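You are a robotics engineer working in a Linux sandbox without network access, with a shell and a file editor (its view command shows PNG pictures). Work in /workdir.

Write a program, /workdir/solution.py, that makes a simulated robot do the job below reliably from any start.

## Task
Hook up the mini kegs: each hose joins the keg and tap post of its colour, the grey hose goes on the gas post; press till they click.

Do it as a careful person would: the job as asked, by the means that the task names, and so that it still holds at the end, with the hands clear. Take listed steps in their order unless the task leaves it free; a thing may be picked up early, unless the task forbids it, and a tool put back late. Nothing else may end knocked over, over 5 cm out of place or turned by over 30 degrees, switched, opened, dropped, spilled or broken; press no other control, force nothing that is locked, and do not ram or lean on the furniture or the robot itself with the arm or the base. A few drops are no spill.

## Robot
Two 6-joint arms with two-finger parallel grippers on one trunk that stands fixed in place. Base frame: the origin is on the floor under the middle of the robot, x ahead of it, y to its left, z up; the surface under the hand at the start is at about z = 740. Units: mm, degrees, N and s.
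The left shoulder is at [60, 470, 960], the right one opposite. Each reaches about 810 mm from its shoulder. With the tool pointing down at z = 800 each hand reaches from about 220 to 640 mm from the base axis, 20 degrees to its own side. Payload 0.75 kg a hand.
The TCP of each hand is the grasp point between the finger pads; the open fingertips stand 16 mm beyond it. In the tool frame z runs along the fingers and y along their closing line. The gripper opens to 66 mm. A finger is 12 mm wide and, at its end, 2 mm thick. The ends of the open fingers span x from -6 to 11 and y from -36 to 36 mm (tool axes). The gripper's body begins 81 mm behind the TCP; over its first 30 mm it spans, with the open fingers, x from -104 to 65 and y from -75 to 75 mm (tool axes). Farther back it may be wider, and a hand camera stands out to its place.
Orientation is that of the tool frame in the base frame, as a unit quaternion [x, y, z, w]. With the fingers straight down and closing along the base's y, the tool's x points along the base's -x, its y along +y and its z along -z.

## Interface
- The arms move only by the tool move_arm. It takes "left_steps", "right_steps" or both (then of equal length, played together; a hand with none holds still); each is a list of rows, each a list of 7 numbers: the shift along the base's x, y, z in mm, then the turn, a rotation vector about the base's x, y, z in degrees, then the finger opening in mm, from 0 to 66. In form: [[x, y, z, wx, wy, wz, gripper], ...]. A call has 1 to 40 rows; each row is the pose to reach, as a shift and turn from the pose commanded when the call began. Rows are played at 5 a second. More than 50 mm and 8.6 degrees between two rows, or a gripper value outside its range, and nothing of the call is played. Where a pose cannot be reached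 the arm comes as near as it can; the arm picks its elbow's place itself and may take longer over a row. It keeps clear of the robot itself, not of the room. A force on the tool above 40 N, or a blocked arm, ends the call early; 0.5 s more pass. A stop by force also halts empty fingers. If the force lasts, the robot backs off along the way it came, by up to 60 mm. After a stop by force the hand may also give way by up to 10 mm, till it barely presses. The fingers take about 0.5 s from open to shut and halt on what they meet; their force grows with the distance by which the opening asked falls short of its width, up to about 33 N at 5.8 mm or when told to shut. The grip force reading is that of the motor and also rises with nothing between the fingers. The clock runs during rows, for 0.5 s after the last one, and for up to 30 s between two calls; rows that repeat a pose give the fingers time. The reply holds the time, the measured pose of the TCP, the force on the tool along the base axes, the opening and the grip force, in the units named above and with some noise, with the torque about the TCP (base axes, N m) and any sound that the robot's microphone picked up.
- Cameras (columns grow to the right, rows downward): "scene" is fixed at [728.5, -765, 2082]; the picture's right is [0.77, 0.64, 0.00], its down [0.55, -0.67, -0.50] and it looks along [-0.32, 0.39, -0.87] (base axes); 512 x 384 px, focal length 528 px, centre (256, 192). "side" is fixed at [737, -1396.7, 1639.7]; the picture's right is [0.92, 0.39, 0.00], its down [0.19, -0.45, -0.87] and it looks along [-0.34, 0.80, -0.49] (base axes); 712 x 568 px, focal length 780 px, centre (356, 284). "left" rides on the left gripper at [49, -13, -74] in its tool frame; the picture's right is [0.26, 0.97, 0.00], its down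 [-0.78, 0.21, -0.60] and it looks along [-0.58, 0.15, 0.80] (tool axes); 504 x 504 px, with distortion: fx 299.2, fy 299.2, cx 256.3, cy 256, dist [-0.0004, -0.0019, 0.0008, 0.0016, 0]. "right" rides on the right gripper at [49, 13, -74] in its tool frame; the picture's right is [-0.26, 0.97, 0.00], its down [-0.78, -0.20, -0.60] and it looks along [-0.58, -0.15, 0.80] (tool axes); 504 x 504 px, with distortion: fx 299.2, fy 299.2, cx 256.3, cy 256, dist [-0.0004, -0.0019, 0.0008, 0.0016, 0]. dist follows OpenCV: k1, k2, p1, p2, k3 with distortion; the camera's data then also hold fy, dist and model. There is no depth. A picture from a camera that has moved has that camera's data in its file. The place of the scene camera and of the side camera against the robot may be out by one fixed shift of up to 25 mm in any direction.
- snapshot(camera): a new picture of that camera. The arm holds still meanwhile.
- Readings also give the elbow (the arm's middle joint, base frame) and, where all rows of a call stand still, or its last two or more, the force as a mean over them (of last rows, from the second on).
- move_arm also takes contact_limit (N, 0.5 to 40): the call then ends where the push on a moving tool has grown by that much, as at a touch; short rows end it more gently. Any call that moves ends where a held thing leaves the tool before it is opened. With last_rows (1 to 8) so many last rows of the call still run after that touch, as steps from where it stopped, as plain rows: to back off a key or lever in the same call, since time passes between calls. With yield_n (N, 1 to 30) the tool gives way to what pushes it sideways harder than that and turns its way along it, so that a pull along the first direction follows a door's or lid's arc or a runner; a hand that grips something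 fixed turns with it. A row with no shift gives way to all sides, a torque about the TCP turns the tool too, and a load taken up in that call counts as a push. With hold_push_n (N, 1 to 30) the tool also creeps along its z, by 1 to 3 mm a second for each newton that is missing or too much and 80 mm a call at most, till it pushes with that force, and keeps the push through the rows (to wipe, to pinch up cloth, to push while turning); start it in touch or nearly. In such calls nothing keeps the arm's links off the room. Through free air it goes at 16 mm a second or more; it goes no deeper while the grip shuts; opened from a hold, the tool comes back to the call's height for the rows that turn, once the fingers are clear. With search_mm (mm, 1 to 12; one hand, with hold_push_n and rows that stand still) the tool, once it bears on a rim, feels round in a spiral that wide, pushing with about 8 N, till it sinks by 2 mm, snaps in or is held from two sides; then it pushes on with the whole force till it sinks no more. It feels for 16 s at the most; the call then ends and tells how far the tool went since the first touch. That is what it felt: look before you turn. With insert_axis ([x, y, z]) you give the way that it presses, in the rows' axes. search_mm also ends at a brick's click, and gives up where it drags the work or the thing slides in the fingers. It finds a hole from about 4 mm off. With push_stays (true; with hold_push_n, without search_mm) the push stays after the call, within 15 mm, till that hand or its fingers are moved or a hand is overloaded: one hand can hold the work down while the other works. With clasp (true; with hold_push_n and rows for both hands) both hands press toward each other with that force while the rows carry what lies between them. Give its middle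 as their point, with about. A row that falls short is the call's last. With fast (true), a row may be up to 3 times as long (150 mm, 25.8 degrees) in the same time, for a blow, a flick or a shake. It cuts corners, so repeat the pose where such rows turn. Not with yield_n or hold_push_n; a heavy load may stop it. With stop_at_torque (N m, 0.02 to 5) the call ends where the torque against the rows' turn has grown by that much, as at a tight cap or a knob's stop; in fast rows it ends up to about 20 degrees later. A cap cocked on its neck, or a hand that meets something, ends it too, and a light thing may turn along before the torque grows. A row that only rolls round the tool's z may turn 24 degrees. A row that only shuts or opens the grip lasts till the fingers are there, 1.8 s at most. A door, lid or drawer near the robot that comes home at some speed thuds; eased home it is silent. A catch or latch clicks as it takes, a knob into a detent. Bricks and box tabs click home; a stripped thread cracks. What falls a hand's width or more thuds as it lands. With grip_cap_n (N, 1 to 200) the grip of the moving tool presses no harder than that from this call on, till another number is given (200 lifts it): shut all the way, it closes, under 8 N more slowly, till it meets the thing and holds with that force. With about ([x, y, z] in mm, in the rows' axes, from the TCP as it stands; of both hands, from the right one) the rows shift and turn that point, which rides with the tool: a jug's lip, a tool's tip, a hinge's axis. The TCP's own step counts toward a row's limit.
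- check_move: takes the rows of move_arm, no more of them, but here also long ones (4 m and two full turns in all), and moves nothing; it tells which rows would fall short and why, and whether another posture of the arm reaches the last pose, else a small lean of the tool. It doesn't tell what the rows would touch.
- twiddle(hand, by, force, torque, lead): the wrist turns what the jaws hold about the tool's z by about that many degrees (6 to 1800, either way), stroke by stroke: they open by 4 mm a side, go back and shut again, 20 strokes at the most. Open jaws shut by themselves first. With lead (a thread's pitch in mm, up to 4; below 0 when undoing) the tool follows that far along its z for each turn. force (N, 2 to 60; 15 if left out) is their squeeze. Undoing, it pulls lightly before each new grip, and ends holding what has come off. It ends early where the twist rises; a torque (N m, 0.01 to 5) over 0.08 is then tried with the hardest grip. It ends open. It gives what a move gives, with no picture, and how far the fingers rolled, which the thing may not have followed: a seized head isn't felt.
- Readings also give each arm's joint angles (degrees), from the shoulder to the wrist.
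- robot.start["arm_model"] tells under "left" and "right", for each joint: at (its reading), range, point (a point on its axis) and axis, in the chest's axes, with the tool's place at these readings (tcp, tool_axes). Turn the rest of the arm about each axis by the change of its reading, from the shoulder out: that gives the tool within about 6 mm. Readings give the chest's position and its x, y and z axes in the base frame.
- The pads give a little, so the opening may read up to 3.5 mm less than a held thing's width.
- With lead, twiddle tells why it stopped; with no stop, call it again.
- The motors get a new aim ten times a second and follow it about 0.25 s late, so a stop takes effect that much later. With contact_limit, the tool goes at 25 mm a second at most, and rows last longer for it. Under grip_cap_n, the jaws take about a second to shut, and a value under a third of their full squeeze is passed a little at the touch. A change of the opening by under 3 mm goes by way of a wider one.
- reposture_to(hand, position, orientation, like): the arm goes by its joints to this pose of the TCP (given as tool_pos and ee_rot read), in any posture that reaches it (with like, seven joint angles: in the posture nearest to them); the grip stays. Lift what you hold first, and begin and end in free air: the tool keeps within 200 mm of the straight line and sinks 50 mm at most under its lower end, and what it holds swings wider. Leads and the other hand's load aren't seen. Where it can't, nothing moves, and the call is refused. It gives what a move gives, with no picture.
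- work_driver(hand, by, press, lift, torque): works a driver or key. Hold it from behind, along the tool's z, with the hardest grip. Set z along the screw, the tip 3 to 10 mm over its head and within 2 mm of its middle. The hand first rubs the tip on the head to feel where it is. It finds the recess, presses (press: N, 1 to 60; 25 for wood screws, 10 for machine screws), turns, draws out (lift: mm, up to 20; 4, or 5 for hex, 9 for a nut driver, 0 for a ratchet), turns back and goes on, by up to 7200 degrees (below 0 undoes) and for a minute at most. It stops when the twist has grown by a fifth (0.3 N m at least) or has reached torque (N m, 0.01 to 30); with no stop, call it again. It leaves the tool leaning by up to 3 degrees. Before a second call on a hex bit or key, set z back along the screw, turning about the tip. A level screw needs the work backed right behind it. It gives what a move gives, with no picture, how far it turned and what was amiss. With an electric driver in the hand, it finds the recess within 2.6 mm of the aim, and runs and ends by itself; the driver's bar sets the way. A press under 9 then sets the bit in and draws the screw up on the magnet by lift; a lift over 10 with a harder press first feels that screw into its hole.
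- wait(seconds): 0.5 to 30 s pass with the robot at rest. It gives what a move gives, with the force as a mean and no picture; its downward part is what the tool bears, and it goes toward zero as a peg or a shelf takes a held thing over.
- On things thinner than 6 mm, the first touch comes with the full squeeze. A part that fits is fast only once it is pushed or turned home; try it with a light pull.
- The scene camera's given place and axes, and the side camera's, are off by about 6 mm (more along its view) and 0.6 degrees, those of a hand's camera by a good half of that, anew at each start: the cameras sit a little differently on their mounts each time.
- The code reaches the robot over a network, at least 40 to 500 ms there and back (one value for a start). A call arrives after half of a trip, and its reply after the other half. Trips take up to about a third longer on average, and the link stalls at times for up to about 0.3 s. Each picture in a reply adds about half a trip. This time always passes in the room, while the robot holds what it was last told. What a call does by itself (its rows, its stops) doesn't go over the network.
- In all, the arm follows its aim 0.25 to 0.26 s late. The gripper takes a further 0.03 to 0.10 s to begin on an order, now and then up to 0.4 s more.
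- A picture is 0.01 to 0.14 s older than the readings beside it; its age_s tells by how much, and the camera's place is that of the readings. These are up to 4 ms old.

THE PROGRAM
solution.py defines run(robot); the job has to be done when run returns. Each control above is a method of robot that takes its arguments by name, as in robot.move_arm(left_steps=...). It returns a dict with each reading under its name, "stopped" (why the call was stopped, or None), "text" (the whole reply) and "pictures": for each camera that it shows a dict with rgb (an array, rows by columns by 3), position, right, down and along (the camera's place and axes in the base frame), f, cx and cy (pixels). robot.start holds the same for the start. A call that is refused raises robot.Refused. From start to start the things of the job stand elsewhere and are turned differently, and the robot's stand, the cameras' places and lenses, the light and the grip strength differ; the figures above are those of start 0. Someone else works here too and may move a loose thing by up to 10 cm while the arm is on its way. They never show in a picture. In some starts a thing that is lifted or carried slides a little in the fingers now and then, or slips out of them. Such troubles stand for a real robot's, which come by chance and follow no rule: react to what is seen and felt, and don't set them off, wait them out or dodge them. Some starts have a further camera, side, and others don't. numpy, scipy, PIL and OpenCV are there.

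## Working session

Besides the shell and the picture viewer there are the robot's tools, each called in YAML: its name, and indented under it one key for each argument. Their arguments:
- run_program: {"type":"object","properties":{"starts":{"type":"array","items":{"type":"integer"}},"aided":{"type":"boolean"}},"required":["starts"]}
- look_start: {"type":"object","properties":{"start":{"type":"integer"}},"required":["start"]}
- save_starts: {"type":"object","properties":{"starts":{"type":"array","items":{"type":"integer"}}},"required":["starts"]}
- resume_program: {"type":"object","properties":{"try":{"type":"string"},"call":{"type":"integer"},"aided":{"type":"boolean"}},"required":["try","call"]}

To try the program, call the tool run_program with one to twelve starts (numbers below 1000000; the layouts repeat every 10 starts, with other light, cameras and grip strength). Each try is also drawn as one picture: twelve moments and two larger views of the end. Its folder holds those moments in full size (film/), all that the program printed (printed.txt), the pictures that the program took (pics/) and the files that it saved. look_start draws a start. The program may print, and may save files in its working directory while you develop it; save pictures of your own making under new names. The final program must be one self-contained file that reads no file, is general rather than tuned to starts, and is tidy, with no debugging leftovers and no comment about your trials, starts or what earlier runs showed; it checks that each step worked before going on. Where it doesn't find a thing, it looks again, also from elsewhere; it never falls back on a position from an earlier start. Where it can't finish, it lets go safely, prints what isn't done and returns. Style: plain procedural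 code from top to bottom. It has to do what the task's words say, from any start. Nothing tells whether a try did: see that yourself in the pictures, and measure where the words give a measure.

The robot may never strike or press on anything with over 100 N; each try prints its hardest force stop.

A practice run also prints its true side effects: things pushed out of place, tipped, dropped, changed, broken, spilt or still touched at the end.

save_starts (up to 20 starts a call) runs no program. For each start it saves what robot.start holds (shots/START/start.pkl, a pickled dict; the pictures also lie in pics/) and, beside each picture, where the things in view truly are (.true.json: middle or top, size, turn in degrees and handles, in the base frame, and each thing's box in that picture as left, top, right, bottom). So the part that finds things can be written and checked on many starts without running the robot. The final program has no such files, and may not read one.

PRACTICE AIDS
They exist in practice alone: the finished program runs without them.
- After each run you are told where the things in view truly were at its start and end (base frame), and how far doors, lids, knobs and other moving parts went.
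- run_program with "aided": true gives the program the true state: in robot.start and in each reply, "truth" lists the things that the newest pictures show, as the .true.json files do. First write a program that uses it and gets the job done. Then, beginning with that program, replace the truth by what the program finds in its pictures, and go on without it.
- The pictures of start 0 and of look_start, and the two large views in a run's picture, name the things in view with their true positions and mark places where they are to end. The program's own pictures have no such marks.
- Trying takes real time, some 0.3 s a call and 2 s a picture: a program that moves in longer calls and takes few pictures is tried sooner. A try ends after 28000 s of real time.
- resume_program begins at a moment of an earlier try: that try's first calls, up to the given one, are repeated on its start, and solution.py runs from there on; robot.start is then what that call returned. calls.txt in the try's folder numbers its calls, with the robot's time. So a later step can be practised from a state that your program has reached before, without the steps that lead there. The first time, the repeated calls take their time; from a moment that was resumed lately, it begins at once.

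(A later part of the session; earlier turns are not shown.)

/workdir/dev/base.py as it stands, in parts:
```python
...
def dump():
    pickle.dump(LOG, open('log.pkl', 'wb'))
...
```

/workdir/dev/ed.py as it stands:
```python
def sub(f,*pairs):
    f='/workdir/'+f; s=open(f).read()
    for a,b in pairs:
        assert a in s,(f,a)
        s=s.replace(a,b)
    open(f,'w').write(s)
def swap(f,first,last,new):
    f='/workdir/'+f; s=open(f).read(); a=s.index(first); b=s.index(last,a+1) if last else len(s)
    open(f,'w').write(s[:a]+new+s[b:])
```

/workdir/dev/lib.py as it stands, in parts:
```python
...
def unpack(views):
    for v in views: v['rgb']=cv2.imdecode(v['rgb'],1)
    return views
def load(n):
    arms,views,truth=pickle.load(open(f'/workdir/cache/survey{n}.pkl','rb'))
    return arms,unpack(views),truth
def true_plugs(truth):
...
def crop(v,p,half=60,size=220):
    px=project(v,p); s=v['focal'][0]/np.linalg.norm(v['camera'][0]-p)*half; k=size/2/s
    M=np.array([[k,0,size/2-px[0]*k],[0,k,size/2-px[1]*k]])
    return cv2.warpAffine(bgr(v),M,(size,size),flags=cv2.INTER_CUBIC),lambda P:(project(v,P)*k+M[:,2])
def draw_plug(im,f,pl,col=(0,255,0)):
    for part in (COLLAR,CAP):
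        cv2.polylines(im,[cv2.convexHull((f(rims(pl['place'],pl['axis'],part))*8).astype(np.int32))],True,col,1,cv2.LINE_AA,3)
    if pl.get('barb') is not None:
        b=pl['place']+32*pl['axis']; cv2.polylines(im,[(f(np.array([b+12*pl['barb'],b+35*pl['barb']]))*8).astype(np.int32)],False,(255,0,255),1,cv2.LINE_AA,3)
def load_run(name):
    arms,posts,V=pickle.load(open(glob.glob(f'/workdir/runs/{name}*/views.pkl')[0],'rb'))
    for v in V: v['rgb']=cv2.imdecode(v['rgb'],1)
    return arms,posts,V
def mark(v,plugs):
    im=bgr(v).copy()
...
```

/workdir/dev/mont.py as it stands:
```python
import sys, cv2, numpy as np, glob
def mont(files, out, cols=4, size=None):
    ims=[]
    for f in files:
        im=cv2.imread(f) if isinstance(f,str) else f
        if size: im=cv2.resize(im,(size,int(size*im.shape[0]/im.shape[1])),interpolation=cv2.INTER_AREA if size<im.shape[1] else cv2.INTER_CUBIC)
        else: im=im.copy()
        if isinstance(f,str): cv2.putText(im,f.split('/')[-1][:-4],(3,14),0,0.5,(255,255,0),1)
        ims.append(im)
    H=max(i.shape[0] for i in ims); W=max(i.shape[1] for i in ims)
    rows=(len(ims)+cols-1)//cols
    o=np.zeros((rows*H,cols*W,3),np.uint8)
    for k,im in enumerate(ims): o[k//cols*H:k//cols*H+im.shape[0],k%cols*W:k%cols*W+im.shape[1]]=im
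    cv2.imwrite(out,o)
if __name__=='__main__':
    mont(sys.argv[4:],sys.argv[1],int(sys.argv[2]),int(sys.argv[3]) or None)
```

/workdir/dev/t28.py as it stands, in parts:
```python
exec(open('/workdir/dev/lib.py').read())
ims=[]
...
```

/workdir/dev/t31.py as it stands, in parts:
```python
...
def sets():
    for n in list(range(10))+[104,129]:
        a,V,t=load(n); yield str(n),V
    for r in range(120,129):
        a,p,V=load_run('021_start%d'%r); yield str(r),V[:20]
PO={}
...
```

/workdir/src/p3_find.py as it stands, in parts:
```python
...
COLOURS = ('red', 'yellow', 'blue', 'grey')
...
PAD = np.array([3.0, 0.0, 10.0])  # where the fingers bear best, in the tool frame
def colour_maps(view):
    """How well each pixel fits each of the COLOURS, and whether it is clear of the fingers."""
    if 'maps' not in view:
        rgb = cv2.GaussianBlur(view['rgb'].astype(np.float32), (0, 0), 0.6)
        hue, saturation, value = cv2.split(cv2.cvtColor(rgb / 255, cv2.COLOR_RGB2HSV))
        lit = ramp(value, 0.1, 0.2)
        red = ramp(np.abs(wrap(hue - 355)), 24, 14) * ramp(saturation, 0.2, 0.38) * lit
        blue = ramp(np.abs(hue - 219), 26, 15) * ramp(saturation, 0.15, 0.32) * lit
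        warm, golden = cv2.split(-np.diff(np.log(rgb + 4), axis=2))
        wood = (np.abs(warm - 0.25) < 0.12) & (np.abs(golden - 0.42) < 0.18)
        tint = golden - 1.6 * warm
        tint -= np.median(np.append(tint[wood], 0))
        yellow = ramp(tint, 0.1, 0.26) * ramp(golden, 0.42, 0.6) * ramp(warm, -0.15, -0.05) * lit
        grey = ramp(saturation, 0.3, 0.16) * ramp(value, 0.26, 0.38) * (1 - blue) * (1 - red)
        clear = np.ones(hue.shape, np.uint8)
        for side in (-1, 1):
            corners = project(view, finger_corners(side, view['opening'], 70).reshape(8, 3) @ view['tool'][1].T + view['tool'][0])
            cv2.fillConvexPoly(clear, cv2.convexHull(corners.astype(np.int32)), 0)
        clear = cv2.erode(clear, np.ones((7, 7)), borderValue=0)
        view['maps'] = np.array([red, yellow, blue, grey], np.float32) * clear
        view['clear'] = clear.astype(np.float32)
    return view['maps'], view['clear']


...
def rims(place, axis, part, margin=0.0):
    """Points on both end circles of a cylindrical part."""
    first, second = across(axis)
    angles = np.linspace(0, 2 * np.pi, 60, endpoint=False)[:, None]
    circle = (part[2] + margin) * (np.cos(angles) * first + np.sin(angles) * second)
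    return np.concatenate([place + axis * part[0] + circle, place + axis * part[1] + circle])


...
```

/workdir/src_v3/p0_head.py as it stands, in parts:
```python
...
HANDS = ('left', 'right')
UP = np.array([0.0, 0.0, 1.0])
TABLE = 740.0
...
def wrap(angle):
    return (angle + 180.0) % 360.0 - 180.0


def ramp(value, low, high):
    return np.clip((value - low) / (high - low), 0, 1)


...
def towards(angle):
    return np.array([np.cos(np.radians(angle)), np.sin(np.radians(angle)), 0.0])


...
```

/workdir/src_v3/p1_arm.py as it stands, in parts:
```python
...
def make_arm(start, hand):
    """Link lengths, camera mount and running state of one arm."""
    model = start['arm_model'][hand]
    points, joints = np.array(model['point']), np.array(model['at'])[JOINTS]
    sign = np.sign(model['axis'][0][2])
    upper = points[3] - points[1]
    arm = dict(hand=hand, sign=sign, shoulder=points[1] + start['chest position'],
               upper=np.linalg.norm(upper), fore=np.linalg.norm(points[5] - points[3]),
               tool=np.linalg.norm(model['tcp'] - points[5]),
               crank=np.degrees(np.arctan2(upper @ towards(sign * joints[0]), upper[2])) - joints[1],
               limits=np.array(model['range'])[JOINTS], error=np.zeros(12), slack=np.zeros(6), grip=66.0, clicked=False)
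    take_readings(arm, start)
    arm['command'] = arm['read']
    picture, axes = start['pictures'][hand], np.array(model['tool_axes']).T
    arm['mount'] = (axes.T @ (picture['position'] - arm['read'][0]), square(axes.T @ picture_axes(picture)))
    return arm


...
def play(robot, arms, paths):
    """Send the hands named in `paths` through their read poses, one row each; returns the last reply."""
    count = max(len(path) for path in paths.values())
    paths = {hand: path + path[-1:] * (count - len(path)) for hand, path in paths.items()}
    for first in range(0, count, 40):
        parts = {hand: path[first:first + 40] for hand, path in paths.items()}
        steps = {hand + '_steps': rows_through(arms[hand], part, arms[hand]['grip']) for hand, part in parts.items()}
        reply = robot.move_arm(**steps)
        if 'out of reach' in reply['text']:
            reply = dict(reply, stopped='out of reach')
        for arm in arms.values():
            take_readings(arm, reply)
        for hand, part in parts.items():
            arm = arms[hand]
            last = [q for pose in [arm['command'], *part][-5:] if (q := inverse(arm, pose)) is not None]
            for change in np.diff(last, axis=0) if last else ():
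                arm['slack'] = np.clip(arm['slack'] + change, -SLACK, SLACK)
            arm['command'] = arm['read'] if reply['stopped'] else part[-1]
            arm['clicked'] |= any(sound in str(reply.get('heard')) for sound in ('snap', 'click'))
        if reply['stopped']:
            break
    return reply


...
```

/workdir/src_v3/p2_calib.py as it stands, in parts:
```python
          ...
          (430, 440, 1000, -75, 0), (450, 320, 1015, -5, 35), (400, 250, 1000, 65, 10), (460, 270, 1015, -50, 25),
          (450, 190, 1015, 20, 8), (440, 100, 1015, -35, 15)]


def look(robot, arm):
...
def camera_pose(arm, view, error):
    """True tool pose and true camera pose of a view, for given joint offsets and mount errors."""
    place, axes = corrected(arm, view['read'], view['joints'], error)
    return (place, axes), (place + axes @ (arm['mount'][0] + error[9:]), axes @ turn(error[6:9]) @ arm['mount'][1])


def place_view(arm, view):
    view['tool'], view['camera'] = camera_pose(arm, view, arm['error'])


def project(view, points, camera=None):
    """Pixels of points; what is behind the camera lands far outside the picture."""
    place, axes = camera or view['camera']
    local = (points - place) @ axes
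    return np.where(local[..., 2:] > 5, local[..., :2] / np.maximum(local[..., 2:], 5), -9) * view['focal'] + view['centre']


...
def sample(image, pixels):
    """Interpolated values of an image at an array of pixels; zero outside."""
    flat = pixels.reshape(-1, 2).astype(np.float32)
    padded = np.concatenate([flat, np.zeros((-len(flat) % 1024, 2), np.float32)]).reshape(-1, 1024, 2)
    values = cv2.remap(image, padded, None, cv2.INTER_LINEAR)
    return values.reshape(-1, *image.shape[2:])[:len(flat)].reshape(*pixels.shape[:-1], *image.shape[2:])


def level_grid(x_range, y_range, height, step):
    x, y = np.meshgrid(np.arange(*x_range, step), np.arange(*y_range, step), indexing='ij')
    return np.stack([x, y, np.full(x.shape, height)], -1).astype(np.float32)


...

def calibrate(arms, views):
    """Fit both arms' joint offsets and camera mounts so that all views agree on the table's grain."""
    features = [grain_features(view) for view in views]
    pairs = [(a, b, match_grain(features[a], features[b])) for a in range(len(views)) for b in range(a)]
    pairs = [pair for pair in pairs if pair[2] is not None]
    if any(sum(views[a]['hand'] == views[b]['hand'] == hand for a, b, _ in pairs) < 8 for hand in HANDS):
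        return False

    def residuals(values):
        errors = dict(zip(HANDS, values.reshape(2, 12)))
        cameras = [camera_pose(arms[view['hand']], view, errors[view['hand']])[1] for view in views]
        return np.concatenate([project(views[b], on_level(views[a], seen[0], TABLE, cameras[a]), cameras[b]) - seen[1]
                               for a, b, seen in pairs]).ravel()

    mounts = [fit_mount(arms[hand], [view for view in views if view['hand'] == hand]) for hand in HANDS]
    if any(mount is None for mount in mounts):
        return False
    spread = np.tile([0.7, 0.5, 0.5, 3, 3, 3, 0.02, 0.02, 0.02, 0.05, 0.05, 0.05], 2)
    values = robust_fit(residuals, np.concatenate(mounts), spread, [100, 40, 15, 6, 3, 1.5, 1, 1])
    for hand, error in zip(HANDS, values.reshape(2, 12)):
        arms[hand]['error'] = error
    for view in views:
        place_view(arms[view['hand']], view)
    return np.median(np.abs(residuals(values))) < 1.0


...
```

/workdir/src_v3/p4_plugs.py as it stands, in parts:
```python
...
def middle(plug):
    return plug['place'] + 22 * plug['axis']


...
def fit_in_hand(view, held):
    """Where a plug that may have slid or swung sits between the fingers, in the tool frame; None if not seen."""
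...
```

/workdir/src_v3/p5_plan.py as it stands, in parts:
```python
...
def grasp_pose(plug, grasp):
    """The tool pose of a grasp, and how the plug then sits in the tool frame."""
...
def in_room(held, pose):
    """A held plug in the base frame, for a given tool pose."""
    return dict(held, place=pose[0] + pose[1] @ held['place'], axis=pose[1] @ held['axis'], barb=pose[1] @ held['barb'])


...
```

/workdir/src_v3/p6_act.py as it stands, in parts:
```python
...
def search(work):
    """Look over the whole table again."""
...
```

View /workdir/v/a.png

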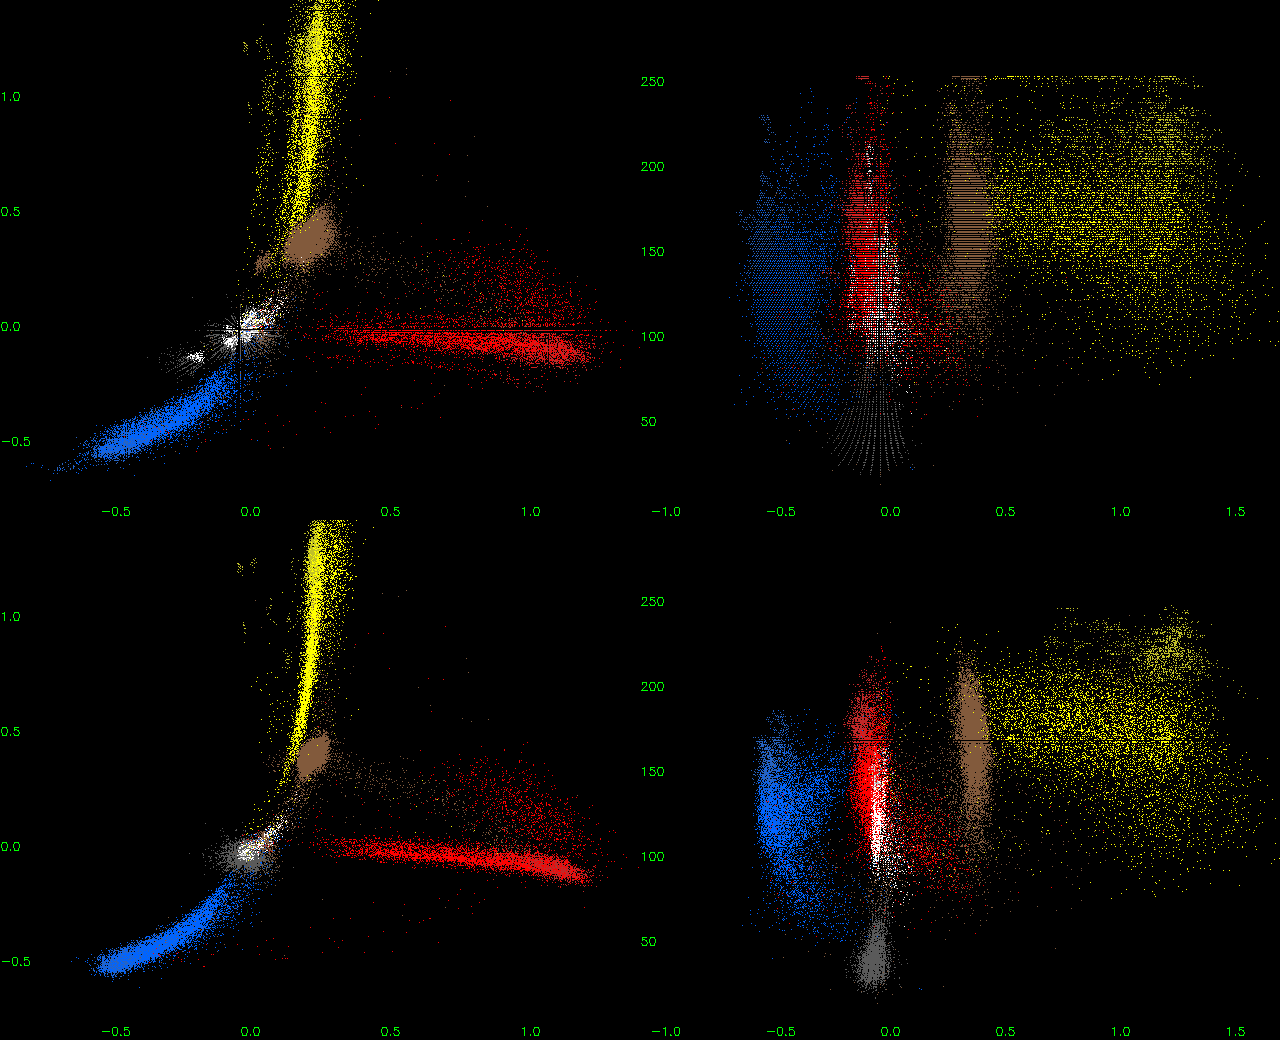

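```bash
cd /workdir; cat > /tmp/e.py <<'EOF'
exec(open('/workdir/dev/ed.py').read())
sub('src/p1_arm.py',("slack=np.zeros(6), grip=66.0, clicked=False)","slack=np.zeros(6), gain=np.ones(3),\n               grip=66.0, sounds=[])"),
 ("            arm['clicked'] |= any(sound in str(reply.get('heard')) for sound in ('snap', 'click'))\n","            arm['sounds'].append(str(reply.get('heard')))\n"))
sub('src/p2_calib.py',("    view['tool'], view['camera'] = camera_pose(arm, view, arm['error'])\n","    view['tool'], view['camera'] = camera_pose(arm, view, arm['error'])\n    view['gain'] = arm['gain']\n"),
 ("        arms[hand]['error'] = error\n","        arms[hand]['error'] = error\n        arms[hand]['gain'] = colour_gain([view for view in views if view['hand'] == hand])\n"),
 ("def calibrate(",'''def colour_gain(views):
    """The factors that give the table's wood its usual colour in a camera's pictures."""
    wood = np.concatenate([sample(view['rgb'], project(view, level_grid((240, 430), (-500, 500), TABLE, 9))).reshape(-1, 3) for view in views])
    gain = WOOD / np.median(wood[wood[:, 0] > 0.5 * np.percentile(wood[:, 0], 90)], axis=0)
    return np.clip(gain, 0.7 * gain[1], 1.4 * gain[1])


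def calibrate('''),
 ("(450, 190, 1015, 20, 8), (440, 100, 1015, -35, 15)]\n","(450, 190, 1015, 20, 8), (440, 100, 1015, -35, 15)]\nWOOD = np.array([170.0, 131.0, 86.0])\n"))
swap('src/p3_find.py',"        rgb = cv2.GaussianBlur(view['rgb']","        clear = np.ones(hue.shape",'''        raw = cv2.GaussianBlur(view['rgb'].astype(np.float32), (0, 0), 0.6)
        rgb, bleached = raw * view['gain'].astype(np.float32), ramp(raw[..., 0], 240, 253)
        hue, saturation, value = cv2.split(cv2.cvtColor(rgb / 255, cv2.COLOR_RGB2HSV))
        warm, golden = cv2.split(-np.diff(np.log(rgb + 4), axis=2))
        lit = ramp(value, 0.12, 0.22)
        red = ramp(np.abs(wrap(hue - 355)), 24, 14) * ramp(saturation, 0.2, 0.38) * lit
        blue = ramp(np.abs(hue - 219), 26, 15) * ramp(saturation, 0.13, 0.27) * lit
        yellow = ramp(golden - 1.6 * warm, 0.06, 0.18) * ramp(golden - 0.2 * bleached, 0.22, 0.38) * ramp(warm, -0.15, -0.05) * lit
        grey = ramp(saturation, 0.28, 0.14) * ramp(value, 0.26, 0.38) * ramp(value, 0.85, 0.73) * (1 - blue) * (1 - red)
''')
sub('dev/lib.py',("    return arms,unpack(views),truth","    regain(arms,unpack(views)); return arms,views,truth"),
 ("    return arms,posts,V\n","    if arms and 'gain' not in arms['left']: regain(arms,V)\n    return arms,posts,V\n"),
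 ("def load(n):","def regain(arms,V):\n    for h in HANDS: arms[h]['gain']=colour_gain([v for v in V[:20] if v['hand']==h]); arms[h]['sounds']=[]\n    for v in V: v['gain']=arms[v['hand']]['gain']\ndef load(n):"))
EOF
python /tmp/e.py; cat dev/t28.py dev/t24.py dev/t22.py; grep -n "hand #" runs/021_start12[0-7]/dbg.txt | wc -l
```

```text
exec(open('/workdir/dev/lib.py').read())
ims=[]
_oe=outline_edges; E=[]
def outline_edges(view,colour,place,axis,part,hiders,reach):
    r=_oe(view,colour,place,axis,part,hiders,reach); c=project(view,rims(place,axis,part)); p=c[np.argmax(r[0]@c.T,1)] if len(r[0]) else np.zeros((0,2))
    E.append(p+r[0]*(r[1]-np.sum(r[0]*p,1))[:,None]); return r
for run,n,col,g in [('122',70,'grey',(23,0,165,0)),('122',71,'grey',(23,0,165,0)),('124',82,'grey',(23,0,180,0)),('124',83,'grey',(23,0,180,0)),('125',118,'grey',(24,15,180,0)),('125',119,'grey',(24,15,180,0)),('125',66,'yellow',(25,30,180,0)),('125',67,'yellow',(25,30,180,0))]:
    a,p,V=load_run('021_start'+run); v=V[n]
    held=grasp_pose(dict(colour=col,place=np.zeros(3),axis=UP,barb=towards(0)),g)[1]
    E.clear(); h=fit_in_hand(v,held); hh=h or held
    print(run,n,h and (np.array([np.cross(h['axis'],PAD-h['place'])[1],h['place'][1],(PAD-h['place'])@h['axis']]),np.degrees(np.arctan2(-h['axis'][0],-h['axis'][2])),h['quality']))
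    r=in_room(hh,v['tool']); im,f=crop(v,middle(r),30,370); draw_plug(im,f,dict(r,barb=None))
    px=project(v,middle(r)); k=370/2/(v['focal'][0]/np.linalg.norm(v['camera'][0]-middle(r))*30)
    for q in np.concatenate(E[6:8]): cv2.circle(im,tuple(int(x) for x in (q-px)*k+185),2,(0,0,255),-1)
    ims.append(im)
mont(ims,'v/a.png',4,370)
exec(open('/workdir/dev/lib.py').read())
ims=[]
for spec in sys.argv[1:]:
    run,ns=spec.split(':'); arms,posts,V=load_run(run if '_' in run else '021_start'+run)
    for n in map(int,ns.split(',')):
        im=bgr(V[n])[70:370,110:410].copy(); im=cv2.resize(im,(375,375),interpolation=cv2.INTER_CUBIC); cv2.putText(im,f'{run[-3:]} #{n}',(5,20),0,.7,(255,255,0),2); ims.append(im)
mont(ims,'v/a.png',4,375)
exec(open('/workdir/dev/lib.py').read())
sets=[(n,lambda n=n:load(n)[1]) for n in list(range(10))+[104]]+[(r,lambda r=r:load_run(r)[2][:20]) for r in ['016_start100','016_start101','016_start102','016_start103','014']]
_fp=fit_post
def fit_post(*a):
    r=_fp(*a); Q.append('%s%.2f'%(a[1][0],r[1])); return r
for n,f in sets:
    V=f(); Q=[]; posts=find_posts(V); 
    pl=find_plugs(V,dict(red=2,yellow=2,blue=2,grey=1),fixed_solids(posts))
    print(n,len(posts),*Q,'|',*['%s%.2f'%(p['colour'][0],p['merit']) for p in pl])
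194
```

```bash
cd /workdir; cat > dev/t33.py <<'EOF'
exec(open('/workdir/dev/lib.py').read())
import re
# in-hand test set: python t33.py [colour] [show ids]
try: T=pickle.load(open('cache/hand.pkl','rb'))
except Exception:
    T=[]
    for r in range(120,129):
        a,p,V=load_run('021_start%d'%r); seq=None
        for l in open('runs/021_start%d/dbg.txt'%r):
            m=re.search(r"JOB \S+ \(\('\w+', '(\w+)'\), '\w+', (\(.*?\)),.* t(\d+) b",l)
            if m: seq=dict(run=r,colour=m[1],grasp=eval(m[2]),tilt=int(m[3]),views=[]); T.append(seq)
            m=re.search(r"hand #(\d+)",l)
            if m and len(seq['views'])<3: v=dict(V[int(m[1])]); v['rgb']=cv2.imencode('.png',v['rgb'])[1]; v.pop('truth',0); seq['views'].append(v)
    T=[t for t in T if t['views']]; pickle.dump(T,open('cache/hand.pkl','wb'))
def hd(h): return np.array([np.cross(h['axis'],PAD-h['place'])[1],h['place'][1],(PAD-h['place'])@h['axis'],np.degrees(np.arctan2(-h['axis'][0],-h['axis'][2])),np.degrees(h['axis'][1])])
_oe=outline_edges; E=[]
def outline_edges(view,colour,place,axis,part,hiders,reach):
    r=_oe(view,colour,place,axis,part,hiders,reach); c=project(view,rims(place,axis,part)); p=c[np.argmax(r[0]@c.T,1)] if len(r[0]) else np.zeros((0,2))
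    E.append(p+r[0]*(r[1]-np.sum(r[0]*p,1))[:,None]); return r
show=eval(sys.argv[2]) if len(sys.argv)>2 else None; ims=[]
for i,t in enumerate(T):
    if sys.argv[1] not in ('all',t['colour']) or (show and i not in show): continue
    pl=dict(colour=t['colour'],place=np.zeros(3),axis=UP if t['tilt']<35 else towards(0),barb=towards(0 if t['tilt']<35 else 90),lead=0)
    held=grasp_pose(pl,t['grasp'])[1]; h0=hd(held); s=''
    for k,v in enumerate(t['views'][:2]):
        v['rgb']=cv2.imdecode(v['rgb'],1); E.clear(); h=fit_in_hand(v,held); s+=' | '+('None' if h is None else '%s q%.2f'%(hd(h)-h0,h.get('quality',0))); held=h or held
        if show:
            r=in_room(held,v['tool']); im,f=crop(v,middle(r),30,300); im0=im.copy(); draw_plug(im,f,r); cv2.putText(im,'%d'%i,(5,20),0,.7,(255,255,0),2)
            m=colour_maps(v)[0][COLOURS.index(t['colour'])]
            ims+=[im,crop(dict(v,rgb=np.dstack([(m*255).astype(np.uint8)]*3)),middle(r),30,300)[0]]
    print(i,t['run'],t['colour'][:3],t['grasp'],s)
if show: mont(ims,'v/a.png',4,300)
EOF
python dev/t33.py grey; python dev/t33.py yellow
```

```text
0 120 gre (24, 15, 210, 0)  | [ -3.5  -0.7  -3.8 -14.7   3.1] q0.63 | [ -3.7  -1.2  -3.5 -14.9   3.5] q0.62
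9 120 gre (7, -90, 180, 0)  | [ 0.3  0.1 -0.9  0.3  0.7] q0.92 | [ 0.4 -0.1 -1.   0.5  1. ] q0.92
10 120 gre (7, -90, 180, 0)  | [-0.1 -0.1 -1.6 -0.2 -0.1] q0.89 | [-0.3 -0.2 -1.8 -0.3  0. ] q0.89
11 120 gre (7, -90, 180, 0)  | [-1.4 -0.4  0.8 -0.4 -0.3] q0.91 | [-1.9 -0.4  0.9 -0.6 -0.4] q0.92
12 120 gre (7, -70, 195, 0)  | [-1.3 -0.1 -1.4 -0.4 -0.1] q0.75 | [-1.4 -0.  -1.7 -0.2 -0.1] q0.79
19 121 gre (24, 15, 180, 0)  | [-3.2  0.8 -0.2  9.1 -2.4] q0.88 | [-3.7  0.9  0.1  9.3 -2.5] q0.82
20 121 gre (23, 0, 180, 0)  | [-0.7  0.4 -0.5  1.1  0. ] q0.77 | [-0.7  0.8 -0.7  1.2 -0.5] q0.81
21 122 gre (23, 0, 165, 0)  | [ 3.6 -3.2 -8.3 -0.6  5.9] q0.71 | [ 3.6 -3.2 -8.2 -0.7  5.7] q0.65
28 122 gre (23, 0, 165, 0)  | [-5.8 -0.4  4.1 -2.9 -0.1] q0.88 | [-1.9  0.3 -0.  -1.7  0. ] q0.83
29 123 gre (23, 0, 180, 0)  | [0.2 0.  0.7 0.1 0.5] q0.82 | [ 0.8 -0.   0.5 -1.   1.4] q0.81
39 123 gre (23, 0, 180, 0)  | [ 0.4  0.4  0.   1.5 -0.6] q0.72 | [ 0.6  0.7 -0.1  1.8 -1. ] q0.81
40 124 gre (24, 15, 195, 0)  | [-3.   0.1  0.   6.5 -1.1] q0.90 | [-3.3 -0.3  0.3  7.  -0.8] q0.78
48 124 gre (23, 0, 180, 0)  | [ 1.5  0.3 -4.6 -3.3  0.7] q0.89 | [ 1.7  0.6 -4.9 -3.4  0.5] q0.89
49 125 gre (23, 0, 345, 0)  | [-0.2  0.6 -4.  -1.9  0.9] q0.94 | [-0.1  0.4 -4.1 -1.8  0.9] q0.69
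56 125 gre (24, 15, 180, 0)  | [-0.2 -0.  -0.2 -0.9  0.4] q0.65 | [ 2.3  0.  -0.2 -6.7  1.7] q0.81
57 125 gre (23, 0, 345, 0)  | [-0.1  0.7 -0.5  0.1 -0.2] q0.69
62 126 gre (23, 0, 180, 0)  | [ 1.3  0.3 -4.2 -4.7  1.1] q0.84 | [ 1.1  0.6 -4.2 -4.6  1. ] q0.61
68 126 gre (23, 0, 180, 0)  | [-0.5 -0.1  0.1 -1.5  0.9] q0.45 | [-0.6  0.1 -0.1 -1.2  1. ] q0.45
69 127 gre (23, 0, 180, 0)  | [ 2.   0.4 -5.4 -2.   1.7] q0.91 | [ 2.   0.4 -5.4 -2.2  1.6] q0.84
76 127 gre (23, 0, 180, 0)  | [ 0.4  0.8 -4.2 -1.6  0.7] q0.85 | [ 0.6  0.9 -4.3 -2.   0.5] q0.81
4 120 yel (25, 30, 210, 12)  | [ 0.4 -0.1 -0.4 -1.2  0.5] q0.90 | [ 0.6 -0.3 -0.2 -2.2  0.7] q0.72
7 120 yel (25, 45, 345, 0)  | [ 0.3  0.1 -1.1 -0.1  0.2] q0.92 | [-0.2 -0.  -0.7  0.1  0. ] q0.80
16 121 yel (23, 0, 180, 0)  | [-0.8  0.4 -0.7 -0.4  0. ] q0.84 | [-0.5  0.4 -0.8 -1.5  0.1] q0.77
17 121 yel (24, 15, 180, 12)  | [ 0.9 -0.5  0.4 -0.2  1.1] q0.80 | [ 1.  -0.9  0.5 -0.3  1.6] q0.88
26 122 yel (23, 0, 0, 0)  | [ 0.  -0.  -0.6 -0.1  0.2] q0.98 | [ 0.3 -0.1 -1.1 -0.1  0.4] q0.98
27 122 yel (24, 15, 180, 12)  | [ 0.5  0.1 -0.5 -0.6  1.1] q0.69 | [ 0.8 -0.4 -0.7 -1.2  1.9] q0.78
34 123 yel (25, 30, 180, 12)  | [-0.  -0.2 -0.6 -0.5  0. ] q0.80 | [ 0.3 -0.2 -0.7 -1.4 -0.2] q0.71
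37 123 yel (24, 15, 180, 0)  | [ 1.3  0.1  0.1 -0.3 -0. ] q0.79 | [ 1.7  0.3  0.9  0.2 -0.2] q0.84
41 124 yel (24, -20, 0, 0)  | [ 0.4 -0.1  0.3  0.5  0.6] q1.00 | [-0.4 -0.3  0.4  2.3  0.6] q0.86
42 124 yel (9, 45, 285, 0)  | [0.7 0.  1.7 0.5 0.3] q0.71 | [ 0.6 -0.2  1.9  0.8  0. ] q1.00
53 125 yel (23, 0, 180, 0)  | [ 0.6 -0.1  1.2 -0.4  0.1] q0.82 | [0.6 0.  1.3 0.1 0. ] q0.80
54 125 yel (25, 30, 180, 0)  | [-0.8  0.4 -0.4 -0.9 -0.1] q0.81 | [-1.2  0.7  0.6 -2.8 -0.3] q0.80
66 126 yel (24, -20, 195, 0)  | [-1.4  0.1  0.  -0.3 -0.5] q0.91 | [-1.5  0.2  0.2 -0.3 -0.6] q0.96
67 126 yel (23, 0, 180, 0)  | [ 0.3  0.1 -0.5 -0.8 -0.3] q0.88 | [ 0.7  0.2 -1.  -0.9 -0.6] q0.82
72 127 yel (25, 30, 165, 0)  | [ 1.4  0.5  0.8 -0.3  0.7] q0.62 | [ 2.7  0.7  0.7 -0.7  0.2] q0.73
73 127 yel (25, 30, 195, 0)  | [ 0.9 -0.2  0.4  1.3 -1.1] q0.90 | [ 1.  -0.1  0.3  2.1 -1.2] q0.64
92 128 yel (23, 0, 345, 0)  | [ 0.3 -0.5 -0.6 -0.3  0.3] q1.00 | [ 0.4 -0.6 -1.  -0.3  0.5] q0.98
94 128 yel (25, 30, 180, 0)  | [-1.5 -0.2 -1.5 -3.6  0. ] q0.88 | [-1.6 -0.2 -1.3 -3.   0.1] q0.66
95 128 yel (25, 30, 165, 0)  | [-0.1  0.4 -0.5 -1.   1. ] q0.83 | [-4.   0.6  5.3 -3.   2.2] q0.59
96 128 yel (25, 30, 195, 0)  | [-9.2  0.8  5.5 11.3  2.3] q0.75 | [-9.3  0.8  5.5 11.3  2.1] q0.60
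97 128 yel (25, 30, 195, 0)  | [ 0.5  0.1  0.6 -0.3  0. ] q0.46 | [ 0.5  0.1  0.9 -0.9  0. ] q0.77
98 128 yel (25, 30, 180, 0)  | [ 0.3 -0.2  0.6 -0.9  0.8] q0.49 | [ 0.3 -0.3  0.5 -1.2  0.9] q0.73
```

```bash
cd /workdir; python dev/t33.py all "[0,19,21,48,49,69,68,96]" >/dev/null
```

```text
(no output)
```

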